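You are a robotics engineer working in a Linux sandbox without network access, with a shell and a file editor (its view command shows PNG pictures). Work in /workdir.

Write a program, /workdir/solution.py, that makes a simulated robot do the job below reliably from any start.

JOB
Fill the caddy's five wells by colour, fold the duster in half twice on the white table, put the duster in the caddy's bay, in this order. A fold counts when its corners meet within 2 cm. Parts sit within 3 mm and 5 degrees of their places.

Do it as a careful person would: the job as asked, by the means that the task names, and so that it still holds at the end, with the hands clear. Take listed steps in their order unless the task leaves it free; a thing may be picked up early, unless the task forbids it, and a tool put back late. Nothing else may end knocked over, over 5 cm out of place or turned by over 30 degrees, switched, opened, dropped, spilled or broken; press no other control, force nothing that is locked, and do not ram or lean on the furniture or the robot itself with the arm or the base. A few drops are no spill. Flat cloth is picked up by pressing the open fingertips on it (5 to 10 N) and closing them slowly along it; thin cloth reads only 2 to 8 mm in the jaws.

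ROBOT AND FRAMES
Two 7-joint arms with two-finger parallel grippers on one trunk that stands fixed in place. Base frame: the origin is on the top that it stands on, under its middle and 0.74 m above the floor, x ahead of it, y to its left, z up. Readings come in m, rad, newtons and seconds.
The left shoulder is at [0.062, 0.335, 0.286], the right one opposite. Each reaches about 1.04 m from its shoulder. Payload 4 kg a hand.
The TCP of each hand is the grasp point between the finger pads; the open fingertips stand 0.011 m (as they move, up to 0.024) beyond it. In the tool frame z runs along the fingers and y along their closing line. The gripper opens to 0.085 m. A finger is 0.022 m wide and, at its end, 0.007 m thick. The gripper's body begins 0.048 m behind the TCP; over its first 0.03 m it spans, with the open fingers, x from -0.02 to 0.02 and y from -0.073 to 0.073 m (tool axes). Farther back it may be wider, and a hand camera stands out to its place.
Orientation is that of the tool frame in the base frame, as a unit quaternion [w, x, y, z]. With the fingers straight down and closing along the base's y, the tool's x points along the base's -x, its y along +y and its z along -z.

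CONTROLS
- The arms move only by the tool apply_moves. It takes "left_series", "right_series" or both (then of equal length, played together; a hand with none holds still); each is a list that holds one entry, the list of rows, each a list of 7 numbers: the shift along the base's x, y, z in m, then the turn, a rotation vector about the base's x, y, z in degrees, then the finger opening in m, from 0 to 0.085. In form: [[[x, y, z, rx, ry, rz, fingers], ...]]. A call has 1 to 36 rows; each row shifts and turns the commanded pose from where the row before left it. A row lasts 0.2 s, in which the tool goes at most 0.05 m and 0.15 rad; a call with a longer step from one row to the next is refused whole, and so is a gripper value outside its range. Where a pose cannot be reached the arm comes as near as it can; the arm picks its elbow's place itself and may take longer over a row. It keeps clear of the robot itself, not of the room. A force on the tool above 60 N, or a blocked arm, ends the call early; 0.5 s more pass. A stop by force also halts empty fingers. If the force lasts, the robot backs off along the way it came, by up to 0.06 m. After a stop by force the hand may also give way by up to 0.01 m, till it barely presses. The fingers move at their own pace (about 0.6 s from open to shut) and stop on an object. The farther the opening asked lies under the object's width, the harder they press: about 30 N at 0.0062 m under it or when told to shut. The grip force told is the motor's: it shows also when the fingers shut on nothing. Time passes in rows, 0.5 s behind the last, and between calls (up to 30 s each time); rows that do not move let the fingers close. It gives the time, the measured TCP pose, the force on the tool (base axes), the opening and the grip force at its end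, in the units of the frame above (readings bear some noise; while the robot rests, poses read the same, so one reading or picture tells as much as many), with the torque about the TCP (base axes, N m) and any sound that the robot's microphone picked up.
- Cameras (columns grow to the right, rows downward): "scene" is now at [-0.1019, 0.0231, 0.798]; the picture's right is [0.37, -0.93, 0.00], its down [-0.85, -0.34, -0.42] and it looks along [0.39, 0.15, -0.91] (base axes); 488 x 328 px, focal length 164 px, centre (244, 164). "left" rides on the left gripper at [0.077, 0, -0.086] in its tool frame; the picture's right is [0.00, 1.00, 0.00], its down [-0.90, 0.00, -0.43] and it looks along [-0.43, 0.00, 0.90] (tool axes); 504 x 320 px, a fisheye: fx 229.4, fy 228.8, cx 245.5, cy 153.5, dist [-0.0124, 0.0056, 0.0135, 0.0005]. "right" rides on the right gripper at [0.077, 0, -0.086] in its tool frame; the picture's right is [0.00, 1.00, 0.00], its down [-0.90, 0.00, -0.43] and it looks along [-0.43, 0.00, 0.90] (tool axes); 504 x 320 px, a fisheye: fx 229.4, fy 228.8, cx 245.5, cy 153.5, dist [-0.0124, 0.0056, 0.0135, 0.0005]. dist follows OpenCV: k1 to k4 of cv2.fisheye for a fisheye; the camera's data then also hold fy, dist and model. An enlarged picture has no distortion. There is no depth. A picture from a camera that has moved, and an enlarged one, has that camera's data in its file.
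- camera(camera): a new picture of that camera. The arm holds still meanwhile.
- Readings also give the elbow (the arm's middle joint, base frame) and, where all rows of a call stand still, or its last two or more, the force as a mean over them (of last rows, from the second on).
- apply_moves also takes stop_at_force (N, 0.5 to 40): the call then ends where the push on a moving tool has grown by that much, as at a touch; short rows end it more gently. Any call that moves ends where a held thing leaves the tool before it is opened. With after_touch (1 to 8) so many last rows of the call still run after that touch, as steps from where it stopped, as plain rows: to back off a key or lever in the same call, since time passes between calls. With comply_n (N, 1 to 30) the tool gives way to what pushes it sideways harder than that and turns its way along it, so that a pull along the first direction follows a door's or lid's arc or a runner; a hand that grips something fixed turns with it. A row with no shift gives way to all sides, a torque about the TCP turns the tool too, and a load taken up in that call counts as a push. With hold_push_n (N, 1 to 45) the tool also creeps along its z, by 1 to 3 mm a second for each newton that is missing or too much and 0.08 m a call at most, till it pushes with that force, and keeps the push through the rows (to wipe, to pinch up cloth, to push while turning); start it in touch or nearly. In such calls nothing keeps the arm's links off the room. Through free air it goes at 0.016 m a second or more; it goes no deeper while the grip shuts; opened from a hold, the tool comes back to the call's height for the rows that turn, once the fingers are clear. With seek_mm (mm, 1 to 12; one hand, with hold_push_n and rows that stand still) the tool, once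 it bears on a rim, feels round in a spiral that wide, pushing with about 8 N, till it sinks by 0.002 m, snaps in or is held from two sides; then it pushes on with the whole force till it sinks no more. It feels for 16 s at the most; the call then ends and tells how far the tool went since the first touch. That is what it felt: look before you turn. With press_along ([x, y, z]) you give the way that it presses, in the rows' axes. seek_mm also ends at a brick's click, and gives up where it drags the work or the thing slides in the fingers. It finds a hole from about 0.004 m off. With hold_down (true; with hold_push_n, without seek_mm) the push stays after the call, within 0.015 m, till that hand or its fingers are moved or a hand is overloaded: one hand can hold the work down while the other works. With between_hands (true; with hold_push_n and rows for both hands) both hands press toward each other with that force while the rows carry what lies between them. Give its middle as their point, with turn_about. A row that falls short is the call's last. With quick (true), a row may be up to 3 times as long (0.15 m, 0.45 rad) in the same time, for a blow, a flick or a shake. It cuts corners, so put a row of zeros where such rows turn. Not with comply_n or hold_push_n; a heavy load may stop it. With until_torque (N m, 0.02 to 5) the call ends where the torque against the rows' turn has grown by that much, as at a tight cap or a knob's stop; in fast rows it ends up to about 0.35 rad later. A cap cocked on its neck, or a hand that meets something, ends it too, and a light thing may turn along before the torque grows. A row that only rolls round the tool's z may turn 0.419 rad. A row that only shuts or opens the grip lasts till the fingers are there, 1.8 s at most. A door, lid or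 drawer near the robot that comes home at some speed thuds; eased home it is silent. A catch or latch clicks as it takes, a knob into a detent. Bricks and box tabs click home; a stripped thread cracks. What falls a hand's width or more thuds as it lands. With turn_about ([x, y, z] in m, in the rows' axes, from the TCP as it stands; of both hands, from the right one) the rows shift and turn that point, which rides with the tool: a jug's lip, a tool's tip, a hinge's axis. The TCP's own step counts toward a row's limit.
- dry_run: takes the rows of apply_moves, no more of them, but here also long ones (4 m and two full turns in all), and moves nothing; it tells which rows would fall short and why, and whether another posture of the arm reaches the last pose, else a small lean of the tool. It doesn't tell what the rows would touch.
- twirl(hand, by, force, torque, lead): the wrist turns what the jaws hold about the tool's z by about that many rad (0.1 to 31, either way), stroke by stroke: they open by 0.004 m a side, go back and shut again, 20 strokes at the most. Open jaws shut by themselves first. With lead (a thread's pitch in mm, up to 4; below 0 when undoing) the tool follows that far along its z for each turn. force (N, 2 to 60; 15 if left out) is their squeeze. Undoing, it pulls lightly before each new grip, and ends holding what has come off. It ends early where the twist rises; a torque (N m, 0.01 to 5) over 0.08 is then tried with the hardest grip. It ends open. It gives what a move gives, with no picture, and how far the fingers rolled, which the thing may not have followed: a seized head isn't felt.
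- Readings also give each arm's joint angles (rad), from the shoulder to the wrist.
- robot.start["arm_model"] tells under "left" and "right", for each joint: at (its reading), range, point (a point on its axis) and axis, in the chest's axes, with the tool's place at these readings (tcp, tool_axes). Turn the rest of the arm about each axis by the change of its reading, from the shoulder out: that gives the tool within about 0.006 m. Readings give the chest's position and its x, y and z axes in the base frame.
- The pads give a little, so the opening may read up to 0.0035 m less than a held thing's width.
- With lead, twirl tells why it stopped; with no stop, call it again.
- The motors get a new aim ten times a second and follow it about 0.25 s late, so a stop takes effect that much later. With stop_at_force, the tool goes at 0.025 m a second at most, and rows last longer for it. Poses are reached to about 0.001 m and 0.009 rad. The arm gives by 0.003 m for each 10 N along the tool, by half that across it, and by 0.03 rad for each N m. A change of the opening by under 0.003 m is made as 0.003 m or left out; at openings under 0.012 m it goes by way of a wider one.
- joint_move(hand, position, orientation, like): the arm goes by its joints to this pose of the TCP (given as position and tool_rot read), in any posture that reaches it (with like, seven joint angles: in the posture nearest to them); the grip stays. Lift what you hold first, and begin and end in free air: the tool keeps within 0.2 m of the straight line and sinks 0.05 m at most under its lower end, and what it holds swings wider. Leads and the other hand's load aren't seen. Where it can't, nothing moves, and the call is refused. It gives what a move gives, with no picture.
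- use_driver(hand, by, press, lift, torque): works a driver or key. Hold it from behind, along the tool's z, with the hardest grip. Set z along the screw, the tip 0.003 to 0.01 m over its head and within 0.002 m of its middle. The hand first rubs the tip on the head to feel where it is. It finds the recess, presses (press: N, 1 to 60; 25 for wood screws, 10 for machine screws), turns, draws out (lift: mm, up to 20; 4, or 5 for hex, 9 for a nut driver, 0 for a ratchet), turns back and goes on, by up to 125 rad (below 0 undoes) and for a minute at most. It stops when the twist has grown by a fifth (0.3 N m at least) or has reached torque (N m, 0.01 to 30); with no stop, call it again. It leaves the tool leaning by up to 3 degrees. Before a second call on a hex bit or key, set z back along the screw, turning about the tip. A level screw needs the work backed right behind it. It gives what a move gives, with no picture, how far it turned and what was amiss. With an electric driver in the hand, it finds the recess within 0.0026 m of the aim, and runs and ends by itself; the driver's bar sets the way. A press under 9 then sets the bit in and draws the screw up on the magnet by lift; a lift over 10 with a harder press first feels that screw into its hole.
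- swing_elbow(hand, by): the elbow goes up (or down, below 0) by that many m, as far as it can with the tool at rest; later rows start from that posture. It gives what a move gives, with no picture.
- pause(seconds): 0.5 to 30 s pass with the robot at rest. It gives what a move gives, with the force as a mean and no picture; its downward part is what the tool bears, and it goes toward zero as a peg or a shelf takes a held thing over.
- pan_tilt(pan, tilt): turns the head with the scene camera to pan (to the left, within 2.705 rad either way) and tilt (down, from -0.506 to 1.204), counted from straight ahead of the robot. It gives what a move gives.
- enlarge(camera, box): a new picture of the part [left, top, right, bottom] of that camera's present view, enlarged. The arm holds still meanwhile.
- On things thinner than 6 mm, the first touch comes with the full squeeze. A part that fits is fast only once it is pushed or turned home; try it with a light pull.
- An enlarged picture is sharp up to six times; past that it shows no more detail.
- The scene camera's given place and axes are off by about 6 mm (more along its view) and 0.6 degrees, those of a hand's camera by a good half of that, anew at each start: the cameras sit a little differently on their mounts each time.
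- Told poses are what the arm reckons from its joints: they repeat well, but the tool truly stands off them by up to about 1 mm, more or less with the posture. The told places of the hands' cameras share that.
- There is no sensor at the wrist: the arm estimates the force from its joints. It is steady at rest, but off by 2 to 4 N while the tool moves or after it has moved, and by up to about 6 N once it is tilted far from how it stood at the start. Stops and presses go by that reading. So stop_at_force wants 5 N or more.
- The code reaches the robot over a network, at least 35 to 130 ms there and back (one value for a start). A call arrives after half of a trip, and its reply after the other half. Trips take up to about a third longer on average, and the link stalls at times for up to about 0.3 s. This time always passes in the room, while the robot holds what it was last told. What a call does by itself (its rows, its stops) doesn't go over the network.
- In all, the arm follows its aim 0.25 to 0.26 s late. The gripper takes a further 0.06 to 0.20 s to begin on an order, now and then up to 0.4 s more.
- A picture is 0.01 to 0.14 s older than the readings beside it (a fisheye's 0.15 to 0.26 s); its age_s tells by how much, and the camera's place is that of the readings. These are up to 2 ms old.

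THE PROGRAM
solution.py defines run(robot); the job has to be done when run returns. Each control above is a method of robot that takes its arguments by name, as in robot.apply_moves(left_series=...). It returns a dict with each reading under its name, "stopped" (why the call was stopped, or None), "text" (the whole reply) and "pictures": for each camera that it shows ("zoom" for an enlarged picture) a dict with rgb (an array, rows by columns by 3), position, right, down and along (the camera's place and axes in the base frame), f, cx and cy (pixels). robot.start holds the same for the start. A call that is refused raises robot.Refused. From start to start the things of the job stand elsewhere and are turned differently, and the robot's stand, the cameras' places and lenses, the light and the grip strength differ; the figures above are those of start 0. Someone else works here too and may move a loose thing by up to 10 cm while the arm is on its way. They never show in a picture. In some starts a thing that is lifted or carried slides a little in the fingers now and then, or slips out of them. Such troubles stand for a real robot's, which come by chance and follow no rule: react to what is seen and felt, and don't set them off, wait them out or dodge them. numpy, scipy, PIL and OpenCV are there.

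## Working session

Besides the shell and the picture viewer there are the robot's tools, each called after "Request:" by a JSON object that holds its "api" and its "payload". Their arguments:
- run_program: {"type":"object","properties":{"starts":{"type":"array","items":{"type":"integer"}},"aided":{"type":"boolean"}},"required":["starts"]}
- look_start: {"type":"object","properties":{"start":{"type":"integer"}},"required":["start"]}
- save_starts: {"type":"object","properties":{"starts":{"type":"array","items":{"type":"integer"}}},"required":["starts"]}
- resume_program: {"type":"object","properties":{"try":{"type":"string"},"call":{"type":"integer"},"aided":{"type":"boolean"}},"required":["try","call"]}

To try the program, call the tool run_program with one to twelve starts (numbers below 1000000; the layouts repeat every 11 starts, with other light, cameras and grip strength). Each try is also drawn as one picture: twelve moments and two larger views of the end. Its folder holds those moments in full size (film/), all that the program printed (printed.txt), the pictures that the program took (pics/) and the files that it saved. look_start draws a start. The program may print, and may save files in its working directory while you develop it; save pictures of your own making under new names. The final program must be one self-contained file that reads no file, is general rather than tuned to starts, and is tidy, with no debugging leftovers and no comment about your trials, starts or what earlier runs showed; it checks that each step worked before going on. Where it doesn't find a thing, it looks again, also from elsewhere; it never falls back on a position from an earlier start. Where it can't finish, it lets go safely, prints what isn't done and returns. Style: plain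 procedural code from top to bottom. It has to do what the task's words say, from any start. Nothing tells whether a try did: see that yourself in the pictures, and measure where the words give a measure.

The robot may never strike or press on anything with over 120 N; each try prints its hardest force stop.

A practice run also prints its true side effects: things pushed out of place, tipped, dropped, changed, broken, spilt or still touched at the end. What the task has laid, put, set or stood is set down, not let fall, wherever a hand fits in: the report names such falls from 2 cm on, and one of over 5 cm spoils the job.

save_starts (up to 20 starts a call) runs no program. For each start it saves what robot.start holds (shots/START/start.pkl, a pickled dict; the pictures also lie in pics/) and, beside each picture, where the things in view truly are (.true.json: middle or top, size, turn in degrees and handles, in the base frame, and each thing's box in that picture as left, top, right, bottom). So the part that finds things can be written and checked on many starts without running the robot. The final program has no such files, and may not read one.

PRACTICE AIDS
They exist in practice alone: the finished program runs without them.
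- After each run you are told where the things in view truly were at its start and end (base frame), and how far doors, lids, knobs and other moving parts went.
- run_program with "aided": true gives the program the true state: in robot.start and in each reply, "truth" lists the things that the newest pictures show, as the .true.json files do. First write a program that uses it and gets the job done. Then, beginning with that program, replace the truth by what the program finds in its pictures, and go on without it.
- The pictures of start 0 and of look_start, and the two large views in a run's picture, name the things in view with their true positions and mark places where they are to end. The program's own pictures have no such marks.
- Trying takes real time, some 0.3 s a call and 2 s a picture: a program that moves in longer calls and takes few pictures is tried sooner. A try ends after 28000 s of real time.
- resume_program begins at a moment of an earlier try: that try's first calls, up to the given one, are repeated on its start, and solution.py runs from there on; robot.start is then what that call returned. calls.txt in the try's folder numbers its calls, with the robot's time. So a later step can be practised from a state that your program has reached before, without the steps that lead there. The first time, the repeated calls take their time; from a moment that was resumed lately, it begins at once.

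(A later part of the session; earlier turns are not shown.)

View /workdir/pics/m.png

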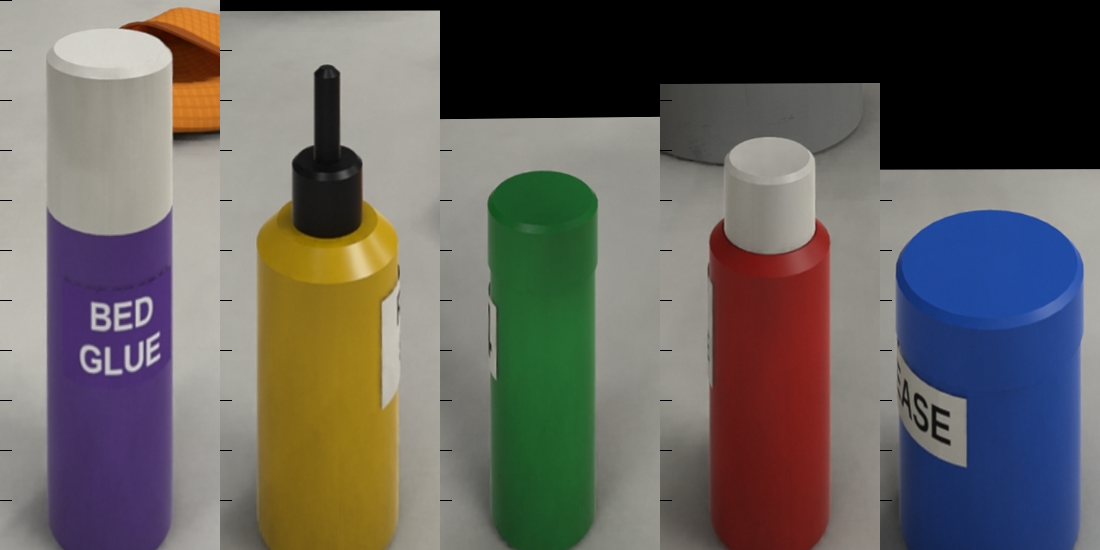

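```bash
cd /workdir && ls && wc -l src/*.py dev/*.py && cat build.sh && cat src/a_head.py src/b_arm.py
```

```text
__pycache__
build.sh
dev
pics
runs
shots
solution.py
src
start0
   45 src/a_head.py
  323 src/b_arm.py
  156 src/c_see.py
   74 src/d_table.py
  303 src/e_wells.py
   37 src/z_run.py
   44 dev/base.py
   25 dev/e1.py
   16 dev/e2.py
   43 dev/hook.py
   22 dev/kin.py
   22 dev/lib.py
   14 dev/mont.py
   28 dev/t1.py
 1152 total
#!/bin/bash
cd /workdir; cat src/*.py $@ dev/hook.py > solution.py; python3 -m py_compile solution.py && wc -l solution.py
"""Fill the caddy's wells by colour, spread and fold the duster, lay it in the caddy's bay."""
import itertools

import cv2
import numpy as np
from scipy import ndimage, optimize
from scipy.spatial.transform import Rotation

HANDS = ("left", "right")
OPEN = 0.085
UP = np.array([0.0, 0.0, 1.0])

# What the program knows at the moment: the robot, its last readings and what it has seen.
S = {}


class Stuck(Exception):
    """A step that cannot be finished."""


def unit(v):
    v = np.asarray(v, float)
    return v / (np.linalg.norm(v) + 1e-12)


def wrap(deg):
    return (deg + 180.0) % 360.0 - 180.0


def heading(v):
    return np.degrees(np.arctan2(v[1], v[0]))


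def toward(deg):
    return np.array([np.cos(np.radians(deg)), np.sin(np.radians(deg))])


def at(xy, z):
    return np.array([xy[0], xy[1], z], float)


def other(hand):
    return HANDS[1 - HANDS.index(hand)]


# ---------------------------------------------------------------- arms
# A pose is [x, y, z, yaw, lean, side, opening]: the camera's side of the tool faces the heading
# yaw, the wrist leans that way by lean and sideways by side (degrees). Yaw is not wrapped, so that
# it also tells how the wrist is wound.

UPPER_ARM, FOREARM, WRIST_TO_TCP = 0.421, 0.314, 0.3095
CELL = 0.01
MAP_X, MAP_Y = np.arange(-0.3, 0.85, CELL), np.arange(-0.95, 0.96, CELL)
MAP = np.dstack(np.meshgrid(MAP_X, MAP_Y, indexing="ij"))
POST = [([0.01, 0, 0], [0.01, 0, 0.09], 0.05), ([0, 0, 0.1], [-0.08, 0, 0.7], 0.035)]


def make_pose(xy, z, yaw, lean=0.0, side=0.0, opening=OPEN):
    return np.array([xy[0], xy[1], z, yaw, lean, side, opening], float)


def changed(pose, shift=(0, 0, 0), z=None, opening=None):
    new = pose.copy()
    new[:len(shift)] += shift
    if z is not None:
        new[2] = z
    if opening is not None:
        new[6] = opening
    return new


def axes_of(pose):
    return Rotation.from_euler("ZYX", pose[..., 3:6], degrees=True).as_matrix() * [1.0, -1.0, -1.0]


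def wrist_of(pose):
    return pose[..., :3] - WRIST_TO_TCP * axes_of(pose)[..., 2]


def bearing(hand, pose):
    """Heading of the wrist as seen from the shoulder."""
    return heading(wrist_of(pose) - S["shoulder"][hand])


def wound(hand, pose):
    """The same pose with the yaw at which the wrist is wound least."""
    new = pose.copy()
    new[3] = bearing(hand, pose) + wrap(pose[3] - bearing(hand, pose))
    return new


def measured_axes(hand):
    w, x, y, z = S["now"][hand + "_tool_rot"]
    return Rotation.from_quat([x, y, z, w]).as_matrix()


def measured(hand):
    """The pose that the readings give, with the opening last asked."""
    aim = S["aim"][hand]
    yaw, lean, side = Rotation.from_matrix(measured_axes(hand) * [1, -1, -1]).as_euler("ZYX", degrees=True)
    position = S["now"][hand + "_position"]
    return make_pose(position, position[2], aim[3] + wrap(yaw - aim[3]), lean, side, aim[6])


def resync(hand):
    """Takes the aim from the readings and the winding from the last joint."""
    pose = measured(hand)
    roll = np.degrees(S["now"][hand + "_joint angles"][6]) * (-1 if hand == "left" else 1)
    expected = bearing(hand, pose) + roll
    pose[3] = expected + wrap(pose[3] - expected)
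    S["aim"][hand] = pose


def posture(hand, poses):
    """Elbow, wrist and the room left to the joint limits (below 0: out of reach), elbow up."""
    poses = np.atleast_2d(poses)
    shoulder, axes, wrist = S["shoulder"][hand], axes_of(poses), wrist_of(poses)
    span = wrist - shoulder
    length, flat = np.linalg.norm(span, axis=1), np.hypot(span[:, 0], span[:, 1])
    cosine = (UPPER_ARM ** 2 + length ** 2 - FOREARM ** 2) / (2 * UPPER_ARM * length)
    rise = np.arctan2(span[:, 2], flat) + np.arccos(np.clip(cosine, -1, 1))
    out = span * [1, 1, 0] / flat[:, None]
    elbow = shoulder + UPPER_ARM * (out * np.cos(rise)[:, None] + UP * np.sin(rise)[:, None])
    forearm = (wrist - elbow) / FOREARM
    bent = np.arccos(np.clip(np.sum(forearm * axes[:, :, 2], axis=1), -1, 1))
    hinge = np.cross(forearm, axes[:, :, 2])
    outward = np.cross(axes[:, :, 2], hinge)
    roll = np.degrees(np.arctan2(np.sum(outward * axes[:, :, 1], axis=1), np.sum(outward * axes[:, :, 0], axis=1)))
    nominal = poses[:, 3] - heading(span.T)
    roll = np.radians(nominal + wrap(roll - nominal))
    room = np.min([(length - 0.255) * 5, (0.715 - length) * 5, (flat - 0.12) * 5, 1.97 - bent, bent - 0.2,
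                   2.85 - np.abs(roll)], axis=0)
    return elbow, wrist, room


def tool_balls(opening):
    """Balls (x, y, z, radius in the tool frame) that cover the fingers, the gripper and its camera."""
    finger, knuckle = opening / 2 + 0.004, 0.035 + opening * 0.25
    balls = [(0, s * finger, z, 0.011) for s in (-1, 1) for z in (0.012, -0.005)]
    balls += [(0, s * (finger + 0.008), -0.028, 0.015) for s in (-1, 1)]
    balls += [(0, s * knuckle, z, 0.02) for s in (-1, 0, 1) for z in (-0.068, -0.09)]
    balls += [(0.08, s * 0.012, -0.098, 0.024) for s in (-1, 1)] + [(0.05, 0, -0.13, 0.03)]
    balls += [(0, 0, z, 0.045) for z in (-0.12, -0.17, -0.22, -0.27, -0.31)]
    return np.array(balls)


def to_segment(points, a, b):
    a, b = np.asarray(a, float), np.asarray(b, float)
    along = np.sum((points - a) * (b - a), axis=-1) / (np.sum((b - a) ** 2, axis=-1) + 1e-12)
    return np.linalg.norm(points - a - np.clip(along, 0, 1)[..., None] * (b - a), axis=-1)


def balls_at(poses, load=0.0):
    """The tool's balls at poses; load is how far something in the jaws hangs below the TCP."""
    poses = np.atleast_2d(poses)
    balls = tool_balls(poses[:, 6].max())
    centres = poses[:, None, :3] + np.einsum("nij,kj->nki", axes_of(poses), balls[:, :3])
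    radii = balls[:, 3]
    if load:
        centres = np.concatenate([centres, poses[:, None, :3] - UP * (load - 0.02)], axis=1)
        radii = np.append(radii, 0.02)
    return centres, radii


def gap_to_robot(hand, poses, load=0.0):
    """For each pose, the arm's gap to the post, the arms' feet and its own upper arm."""
    centres, radii = balls_at(poses, load)
    elbow, wrist, _ = posture(hand, poses)
    shoulder = S["shoulder"][hand]
    parts = POST + [(s * [1, 1, 0], s, 0.052) for s in S["shoulder"].values()]
    gaps = [(to_segment(centres, a, b) - r - radii).min(1) for a, b, r in parts]
    gaps.append((to_segment(centres, shoulder, elbow[:, None]) - 0.05 - radii).min(1))
    links = np.concatenate([np.linspace(elbow, wrist, 6), np.linspace(elbow, shoulder, 6)])
    gaps += [to_segment(links, a, b).min(0) - r - 0.05 for a, b, r in POST]
    return np.min(gaps, axis=0)


def beside_things(poses, things, load):
    """The tool's balls, the things (x, y, radius, height) near them and the level gaps between them."""
    centres, radii = balls_at(poses, load)
    flat = centres[..., :2].reshape(-1, 2)
    things = np.vstack([things, [9, 9, 0, 0]])
    near = np.all((things[:, :2] > flat.min(0) - 0.12) & (things[:, :2] < flat.max(0) + 0.12), axis=1)
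    things = things[near | (things[:, 0] == 9)]
    beside = np.hypot(centres[:, :, None, 0] - things[:, 0], centres[:, :, None, 1] - things[:, 1]) - things[:, 2]
    return centres, radii, things, np.maximum(beside, 0)


def gap_to_things(poses, things, load=0.0):
    """Least gap between the tool at poses and things."""
    centres, radii, things, beside = beside_things(poses, things, load)
    return (np.hypot(beside, np.maximum(centres[:, :, None, 2] - things[:, 3], 0)) - radii[:, None]).min()


def lowest_clear(poses, things, load, margins):
    """For each pose, the lowest z at which the tool passes over the things with the margin."""
    centres, radii, things, beside = beside_things(poses, things, load)
    over = (radii[None, :, None] + margins[:, None, None]) ** 2 - beside ** 2
    needed = np.where(over > 0, things[:, 3] + np.sqrt(np.maximum(over, 0)), -1).max(2)
    return (needed - centres[..., 2]).max(1) + poses[:, 2]


def fits(hand, poses, things, room=0.02, gap=0.01):
    """Whether the arm reaches all the poses without touching anything."""
    return (posture(hand, poses)[2].min() > room and gap_to_robot(hand, poses).min() > gap
            and gap_to_things(poses, things) > gap)


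def line(start, end, step=0.04, turn=7.5):
    """Poses a row apart from start (left out) to end; the opening is set at once."""
    angle = np.degrees(Rotation.from_matrix(axes_of(start).T @ axes_of(end)).magnitude())
    angle = max(angle, np.abs(end - start)[3:6].max())
    count = max(1, int(np.ceil(max(np.linalg.norm((end - start)[:3]) / step, angle / turn) - 1e-6)))
    poses = np.linspace(start, end, count + 1)[1:]
    poses[:, 6] = end[6]
    return poses


def through(start, stops, step=0.04):
    stops = [start] + list(stops)
    return np.concatenate([line(a, b, step) for a, b in zip(stops, stops[1:])])


def paced(poses, step, turn=0.135):
    """The way through poses (the first one left out), cut into rows of equal effort."""
    axes = axes_of(poses)
    turns = Rotation.from_matrix(axes[1:] @ axes[:-1].transpose(0, 2, 1)).magnitude()
    effort = np.maximum(np.linalg.norm(np.diff(poses[:, :3], axis=0), axis=1) / step, turns / turn)
    effort = np.concatenate([[0], np.cumsum(effort + 1e-9)])
    marks = np.linspace(0, effort[-1], int(np.ceil(effort[-1])) + 1)[1:]
    rows = np.array([np.interp(marks, effort, column) for column in poses.T]).T
    rows[:, 6] = poses[-1, 6]
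    return rows


def rows_of(start, poses):
    chain = np.vstack([start, poses])
    axes = axes_of(chain)
    turns = Rotation.from_matrix(axes[1:] @ axes[:-1].transpose(0, 2, 1)).as_rotvec(degrees=True)
    return np.hstack([np.diff(chain[:, :3], axis=0), turns, np.clip(chain[1:, 6:], 0, OPEN)]).tolist()


def in_reach(hand, poses):
    """Asks the robot whether it can follow the poses from where the hand stands."""
    keep = np.unique(np.round(np.linspace(0, len(poses) - 1, min(len(poses), 36))).astype(int))
    try:
        reply = S["robot"].dry_run(**{hand + "_series": [rows_of(S["aim"][hand], poses[keep])]})
    except S["robot"].Refused:
        return False
    return "fall short" not in reply["text"]


def play(paths, **options):
    """Plays the poses of one or both hands; tells whether they got to the end."""
    count = max(len(poses) for poses in paths.values())
    paths = {hand: np.vstack([poses] + [poses[-1]] * (count - len(poses))) for hand, poses in paths.items()}
    calls = -(-count // 36)
    for part in np.array_split(np.arange(count), calls):
        series = {hand + "_series": [rows_of(S["aim"][hand], poses[part])] for hand, poses in paths.items()}
        S["now"] = S["robot"].apply_moves(**series, **options)
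        arrived = not S["now"]["stopped"]
        for hand, poses in paths.items():
            S["aim"][hand] = poses[part[-1]].copy()
            off = np.abs(measured(hand) - S["aim"][hand])
            missed = off[:3].max() > 0.008 or off[3:6].max() > 3
            if S["now"]["stopped"] or missed or "hold_push_n" in options:
                S["aim"][hand] = measured(hand)
            arrived = arrived and not missed
        if not arrived:
            return False
    return True


def move(hand, *stops, step=0.04, **options):
    return play({hand: through(S["aim"][hand], stops, step)}, **options)


def grip(hand, opening):
    return move(hand, changed(S["aim"][hand], opening=opening))


def width(hand):
    return S["now"][hand + "_width"]


def rest(seconds=0.5):
    S["now"] = S["robot"].pause(seconds=seconds)


def route(hand, start, goal, shape, things, load, least):
    """A clear way round the shoulder, as low as may be, or None; shape bends it and twists the tool."""
    shoulder = S["shoulder"][hand][:2]
    a, b = start[:2] - shoulder, goal[:2] - shoulder
    t = np.linspace(0, 1, 31)
    bump = np.sin(np.pi * t)
    radius = np.linalg.norm(a) * (1 - t) + np.linalg.norm(b) * t + bump * (shape[0] * (1 - t) + shape[1] * t)
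    poses = np.linspace(start, goal, len(t))
    poses[:, :2] = shoulder + radius[:, None] * toward(heading(a) * (1 - t) + heading(b) * t).T
    poses[:, 3] += bump * shape[2]
    poses[:, 6] = max(start[6], goal[6], width(hand))
    ease = np.minimum(1, 5 * bump)
    z = np.maximum(lowest_clear(poses, things, load, 0.003 + 0.019 * ease), least)
    z[[0, -1]] = np.maximum(z[[0, -1]], [start[2], goal[2]])
    run = np.concatenate([[0], np.cumsum(np.linalg.norm(np.diff(poses[:, :2], axis=0), axis=1))])
    for _ in range(12):
        poses[:, 2] = (ndimage.maximum_filter1d(z, 3) - np.abs(run[:, None] - run) * (1.0 if load else 0.4)).max(1)
        if poses[:, 2].max() > 0.5:
            return None
        tight = (posture(hand, poses)[2] < 0.03 * ease - 0.03) | (gap_to_robot(hand, poses, load) < 0.022 * ease - 0.01)
        if not tight[1:-1].any():
            return np.vstack([start, poses, goal])
        z = np.where(tight, poses[:, 2] + 0.025, z)
    return None


def travel(hand, goal, load=0.0, least=0.1, step=0.042, things=None):
    """Takes the hand to goal by a clear way; a load is kept low over open table. Tells if it got there."""
    start = S["aim"][hand]
    things = obstacles() if things is None else things
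    far = np.linalg.norm(goal[:2] - start[:2]) > 0.1
    bends = (0.0, -0.14, -0.07, 0.07, 0.14) if load and far else (0.0,)
    ways = []
    for shapes in (itertools.product(bends, bends, (0, -50, 50) if load and far else (0,)),
                   ((b, b, twist) for b in (0.0, -0.08, 0.08, 0.16) for twist in (0, -45, 45))):
        for shape in shapes:
            poses = route(hand, start, goal, shape, things, load, least)
            if poses is not None:
                poses = paced(poses, step, 0.1 if load else 0.135)
                ways.append((len(poses) + (drop_risk(poses, load) if load else 0), poses))
        if ways and (load or min(way[1][:, 2].max() for way in ways) < max(start[2], goal[2]) + 0.08):
            break
    for _, poses in sorted(ways, key=lambda way: way[0])[:5]:
        if in_reach(hand, poses):
            return play({hand: poses})
    return False


def parked(hand):
    s = 1 if hand == "left" else -1
    return make_pose(S["shoulder"][hand][:2] + 0.3 * toward(60 * s), 0.38, 75 * s, -10, opening=S["aim"][hand][6])


def unwind(hand, goal):
    """Goes by the joints to goal, elbow up and wrist unwound."""
    x, y, z, w = Rotation.from_matrix(axes_of(goal)).as_quat()
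    s = -1 if hand == "left" else 1
    first = s * np.radians(bearing(hand, goal))
    S["now"] = S["robot"].joint_move(hand=hand, position=goal[:3].tolist(), orientation=[w, x, y, z],
                                     like=[first, 0.2, 0, 1.5, 0, 1.4, s * np.radians(goal[3]) - first])
    resync(hand)


def park(hand):
    """Takes the hand up and aside, out of the head camera's view of the table's middle."""
    goal = parked(hand)
    if np.abs(S["aim"][hand] - goal)[:3].max() < 0.01:
        return
    if abs(S["now"][hand + "_joint angles"][2]) < 0.5 and travel(hand, goal, least=0.14):
        return
    now = S["aim"][hand]
    move(hand, changed(now, z=max(now[2], 0.4)), changed(now, (min(0, 0.38 - now[0]), 0), z=0.41))
    try:
        unwind(hand, goal)
    except S["robot"].Refused:
        if not travel(hand, goal):
            raise Stuck(f"the {hand} arm can't get out of the way")
```

```bash
cd /workdir && cat src/c_see.py src/d_table.py
```

```text
# ---------------------------------------------------------------- cameras and colours

HUES = {"purple": 262, "yellow": 49, "green": 130, "red": 0, "blue": 220, "orange": 25}
HUE_SPREAD = {"purple": 22, "yellow": 12, "green": 35, "red": 12, "blue": 18, "orange": 14}


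def camera_pose(pic):
    """Place and axes (rows: right, down, along) of a picture's camera, with its mount's correction."""
    axes = np.array([pic["right"], pic["down"], pic["along"]], float)
    fix = S["mount"][pic["camera"]]
    return pic["position"] + fix[:3] @ axes, Rotation.from_rotvec(fix[3:]).as_matrix() @ axes


def bend(pic, theta):
    k = pic["dist"]
    t2 = theta * theta
    return theta * (1 + t2 * (k[0] + t2 * (k[1] + t2 * (k[2] + t2 * k[3]))))


def project(pic, points):
    """Pixels (column, row) of points given in the base frame."""
    place, axes = pic["pose"]
    c = (np.asarray(points, float) - place) @ axes.T
    if pic.get("model") == "fisheye":
        r = np.hypot(c[..., 0], c[..., 1]) + 1e-12
        scale = bend(pic, np.minimum(np.arctan2(r, c[..., 2]), 1.5)) / r
    else:
        scale = 1 / np.maximum(c[..., 2], 1e-6)
    return c[..., :2] * scale[..., None] * [pic["f"], pic.get("fy", pic["f"])] + pic["middle"]


def rays(pic, pixels):
    """Unit directions in the base frame of the lines of sight through pixels."""
    m = (np.asarray(pixels, float) - pic["middle"]) / [pic["f"], pic.get("fy", pic["f"])]
    r = np.linalg.norm(m, axis=-1) + 1e-12
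    theta = np.arctan(r)
    if pic.get("model") == "fisheye":
        theta = r.copy()
        for _ in range(6):
            theta = theta * r / bend(pic, theta)
    d = np.concatenate([m * (np.sin(theta) / r)[..., None], np.cos(theta)[..., None]], axis=-1)
    return d @ pic["pose"][1]


def on_level(pic, pixels, z):
    """Where the lines of sight through pixels meet the level z."""
    d, place = rays(pic, pixels), pic["pose"][0]
    return place + d * ((z - place[2]) / np.minimum(d[..., 2], -1e-3))[..., None]


def sample(image, pixels, outside=0.0):
    return ndimage.map_coordinates(image, [pixels[..., 1], pixels[..., 0]], order=1, cval=outside)


def prepare(pic, camera):
    """Adds to a picture its corrected pose and its white-balanced hue, saturation and value."""
    pic = dict(pic, camera=camera, middle=np.array([pic["cx"], pic["cy"]]) - 0.5)
    pic["pose"] = camera_pose(pic)
    rgb = cv2.GaussianBlur(pic["rgb"].astype(np.float32), (0, 0), 0.6) + 1
    top = rgb.max(2)
    pale = 1 - rgb.min(2) / top < 0.25
    if camera not in S["white"] and pale.sum() > 500:
        white = np.median(rgb[pale & (top >= np.percentile(top[pale], 60))], axis=0)
        S["white"][camera] = white / white.mean()
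    pic["balanced"] = (rgb / S["white"].get(camera, 1.0) / 255).astype(np.float32)
    pic["hsv"] = cv2.cvtColor(pic["balanced"], cv2.COLOR_RGB2HSV)
    return pic


def colour_map(pic, colour):
    """How much each pixel is of the colour, from 0 to 1."""
    if colour not in pic:
        h, s, v = np.moveaxis(pic["hsv"], 2, 0)
        near = np.clip(2.5 * (1.2 - np.abs(wrap(h - HUES[colour])) / HUE_SPREAD[colour]), 0, 1)
        low = 0.45 if colour in ("orange", "yellow") else 0.22
        pic[colour] = near * np.clip((s - low) / 0.25, 0, 1) * np.clip((v - 0.06) / 0.06, 0, 1)
    return pic[colour]


def look(camera, points=None):
    """A new picture; with points, an enlarged one of the part of the view that holds them."""
    if points is None:
        return prepare(S["robot"].camera(camera=camera)["pictures"][camera], camera)
    lens = S["lens"][camera]
    place, axes = camera_pose(lens)
    if camera != "scene":
        turn = measured_axes(camera) @ lens["tool"].T
        place, axes = S["now"][camera + "_position"] + turn @ (place - lens["tcp"]), axes @ turn.T
    pixels = project(dict(lens, pose=(place, axes)), np.reshape(points, (-1, 3)))
    size = np.array(lens["rgb"].shape[1::-1])
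    low, high = np.clip(pixels.min(0), 0, size - 40), np.clip(pixels.max(0), 40, size)
    middle, half = (low + high) / 2, np.maximum(high - low, 40) / 2
    box = np.concatenate([np.maximum(middle - half, 0), np.minimum(middle + half, size)])
    reply = S["robot"].enlarge(camera=camera, box=[int(round(edge)) for edge in box])
    return prepare(reply["pictures"]["zoom"], camera)


def around(xy, reach, low=0.0, high=0.0):
    """Points on the rims of an upright cylinder."""
    ring = np.asarray(xy)[:2] + reach * toward(np.arange(0, 360, 15)).T
    return np.array([at(p, z) for z in (low, high) for p in ring])


def from_above(pic, image, places, z=0.0, outside=0.0):
    """What image shows at places (an array of x, y) on the level z."""
    points = np.concatenate([places, np.full(places.shape[:-1] + (1,), z)], axis=-1)
    return sample(image, project(pic, points), outside)


def square(middle, reach, cell):
    steps = np.arange(-reach, reach + cell / 2, cell)
    return np.dstack(np.meshgrid(middle[0] + steps, middle[1] + steps, indexing="ij"))


def climb(score, start, steps):
    """The parameters near start at which score is highest."""
    start, steps = np.asarray(start, float), np.asarray(steps, float)
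    simplex = np.vstack([np.zeros(len(start)), np.eye(len(start))])
    best = optimize.minimize(lambda u: -score(start + u * steps), simplex[0], method="Nelder-Mead",
                             options={"initial_simplex": simplex, "xatol": 0.02, "fatol": 1e-3})
    return start + best.x * steps, -best.fun


def calibrate(camera, sightings):
    """Corrects a camera's mount from sightings (picture, pixel, key, z, place or None)."""
    keys = sorted({key for _, _, key, _, place in sightings if place is None})
    first = [next(on_level(p, pixel, z)[:2] for p, pixel, k, z, _ in sightings if k == key) for key in keys]
    prior = np.array([0.006] * 3 + [0.01] * 3) * (1.0 if camera == "scene" else 0.6)

    def misses(u):
        S["mount"][camera] = u[:6]
        out = [u[:6] / prior]
        for pic, pixel, key, z, place in sightings:
            pic["pose"] = camera_pose(pic)
            place = u[6:].reshape(-1, 2)[keys.index(key)] if place is None else place
            out.append((on_level(pic, pixel, z)[:2] - place) / 0.0007)
        return np.concatenate(out)

    start = np.concatenate([S["mount"][camera]] + first)
    best = optimize.least_squares(misses, start, loss="soft_l1", f_scale=2.0, x_scale=0.001).x
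    misses(best)
    return dict(zip(keys, best[6:].reshape(-1, 2)))


def views_of(hand, target, distance, slant, turns, opening=OPEN):
    """Poses from which the hand's camera looks at target, slant off the vertical, turned by turns."""
    outward = heading(np.asarray(target[:2]) - S["shoulder"][hand][:2])
    for turn in turns:
        pose = make_pose((0, 0), 0, outward + turn, slant - 18.0, opening=opening)
        eye = target + distance * at(toward(pose[3]) * np.sin(np.radians(slant)), np.cos(np.radians(slant)))
        pose[:3] = eye - axes_of(pose) @ [0.077, 0, -0.086]
        pose = wound(hand, pose)
        if fits(hand, pose, obstacles(), gap=0.02):
            yield pose


# ---------------------------------------------------------------- the table and what stands on it

def obstacles(but=None):
    """What the tools have to keep clear of, as rows (x, y, radius, height)."""
    rows = [S["tall"], S["heap"]]
    for part in PARTS:
        colour = part["colour"]
        if colour in S["wells"]:
            top = WELL_FLOOR + part["height"] if colour in S["filled"] else WELL_TOP
            rows.append([[*S["wells"][colour], part["radius"] + 0.005, top]])
        if colour in S["loose"] and colour != but:
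            foot, axis = S["loose"][colour]
            top = part["height"] if axis[2] > 0.7 else 2 * part["radius"]
            rows.append([[*(foot + axis * part["height"] * t)[:2], part["radius"], top] for t in (0, 0.5, 1)])
    return np.vstack(rows)


def note_heap(pic):
    """Notes where the duster lies, as a thing to keep clear of."""
    cells = MAP[::2, ::2]
    seen = from_above(pic, colour_map(pic, "orange"), cells, 0.025) > 0.5
    places = cells[seen & (cells[..., 0] > -0.1) & (cells[..., 0] < 0.55) & (np.abs(cells[..., 1]) < 0.45)]
    S["heap"] = np.column_stack([places, np.full(len(places), 0.012), np.full(len(places), 0.075)])


def survey_table():
    """Finds the table's far edge, a wall behind it if there is one, and the standing leaflet."""
    places = np.dstack(np.meshgrid(np.arange(-0.3, 0.85, 0.0025), np.arange(-0.85, 0.85, 0.0025), indexing="ij"))
    pic = look("scene", [[x, y, 0] for x in (-0.2, 0.8) for y in (-0.75, 0.75)])
    x, y = places[..., 0], places[..., 1]
    saturation, value = (from_above(pic, pic["hsv"][..., k], places) for k in (1, 2))
    middle = (np.abs(y) < 0.25) & (x > 0.1) & (x < 0.35)
    value = value / np.median(value[middle & (saturation < 0.15)])
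    duster = from_above(pic, colour_map(pic, "orange"), places) > 0.3
    top = ((saturation < 0.15) & (value > 0.7))[:, np.abs(y[0]) < 0.25].mean(1) + (duster & (x < 0.4))[:, np.abs(y[0]) < 0.25].mean(1)
    S["edge"] = x[np.argmax((top < 0.4) & (x[:, 0] > 0.3)), 0]

    ground = ndimage.grey_closing(value, 9)
    marks = ground - value > 0.13 * ground
    beyond = (x > S["edge"] + 0.1) & (np.abs(y) < 0.3) & (value > 0)
    S["wall"] = bool(marks[beyond].mean() > 0.03)
    rows = [[S["edge"] + 0.01, along, 0.015, 1.0] for along in np.arange(-0.9, 0.9, 0.02)] if S["wall"] else []

    printed = marks & (ground > 0.8) & (ndimage.minimum_filter(saturation, 9) < 0.13) & ~ndimage.binary_dilation(duster, iterations=6)
    dense = ndimage.uniform_filter(printed.astype(float), 25) > 0.06
    labels, count = ndimage.label(ndimage.binary_opening(dense, np.ones((31, 31))))
    sizes = ndimage.sum(printed, labels, np.arange(1, count + 1))
    if count and sizes.max() > 400:
        face = cv2.convexHull(places[printed & (labels == 1 + np.argmax(sizes))].astype(np.float32))[:, 0]
        front = np.array([np.sign(0.2 - face[:, 0].mean()), 0])
        normal = max((toward(heading(front) + a) for a in range(-20, 21)),
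                     key=lambda n: np.ptp(face[face @ n > (face @ n).max() - 0.02] @ [-n[1], n[0]]))
        cells = MAP[::2, ::2].reshape(-1, 2)
        inside = np.array([cv2.pointPolygonTest(face, tuple(cell), True) > -0.02 for cell in cells.tolist()])
        behind = (face @ normal).max() - cells @ normal
        rows += [[*cell, 0.012, np.clip(0.09 + 2.8 * d, 0.02, 0.28)]
                 for cell, d in zip(cells[inside], behind[inside]) if d < 0.26]
    S["tall"] = np.reshape(rows, (-1, 4))
    note_heap(pic)
    trace("table", S["edge"], S["wall"], marks[beyond].mean(), sizes)
    return value, printed, dense


def drop_risk(poses, load):
    """What a slip on this way would cost: falls from high up, near an edge or onto other things."""
    xy = poses[:, :2]
    things = obstacles()
    things = things[things[:, 3] < 0.5]
    beside = (np.linalg.norm(xy[:, None] - things[:, :2], axis=2) - things[:, 2]).min(1)
    brink = 0 if S["wall"] else np.clip((xy[:, 0] - S["edge"] + 0.14) / 0.1, 0, 2) ** 2
    fall = poses[:, 2] - load
    return np.sum(fall * 25 + np.clip(1 - beside / 0.06, 0, 1) * 3 + brink * (2 + fall * 60))
```

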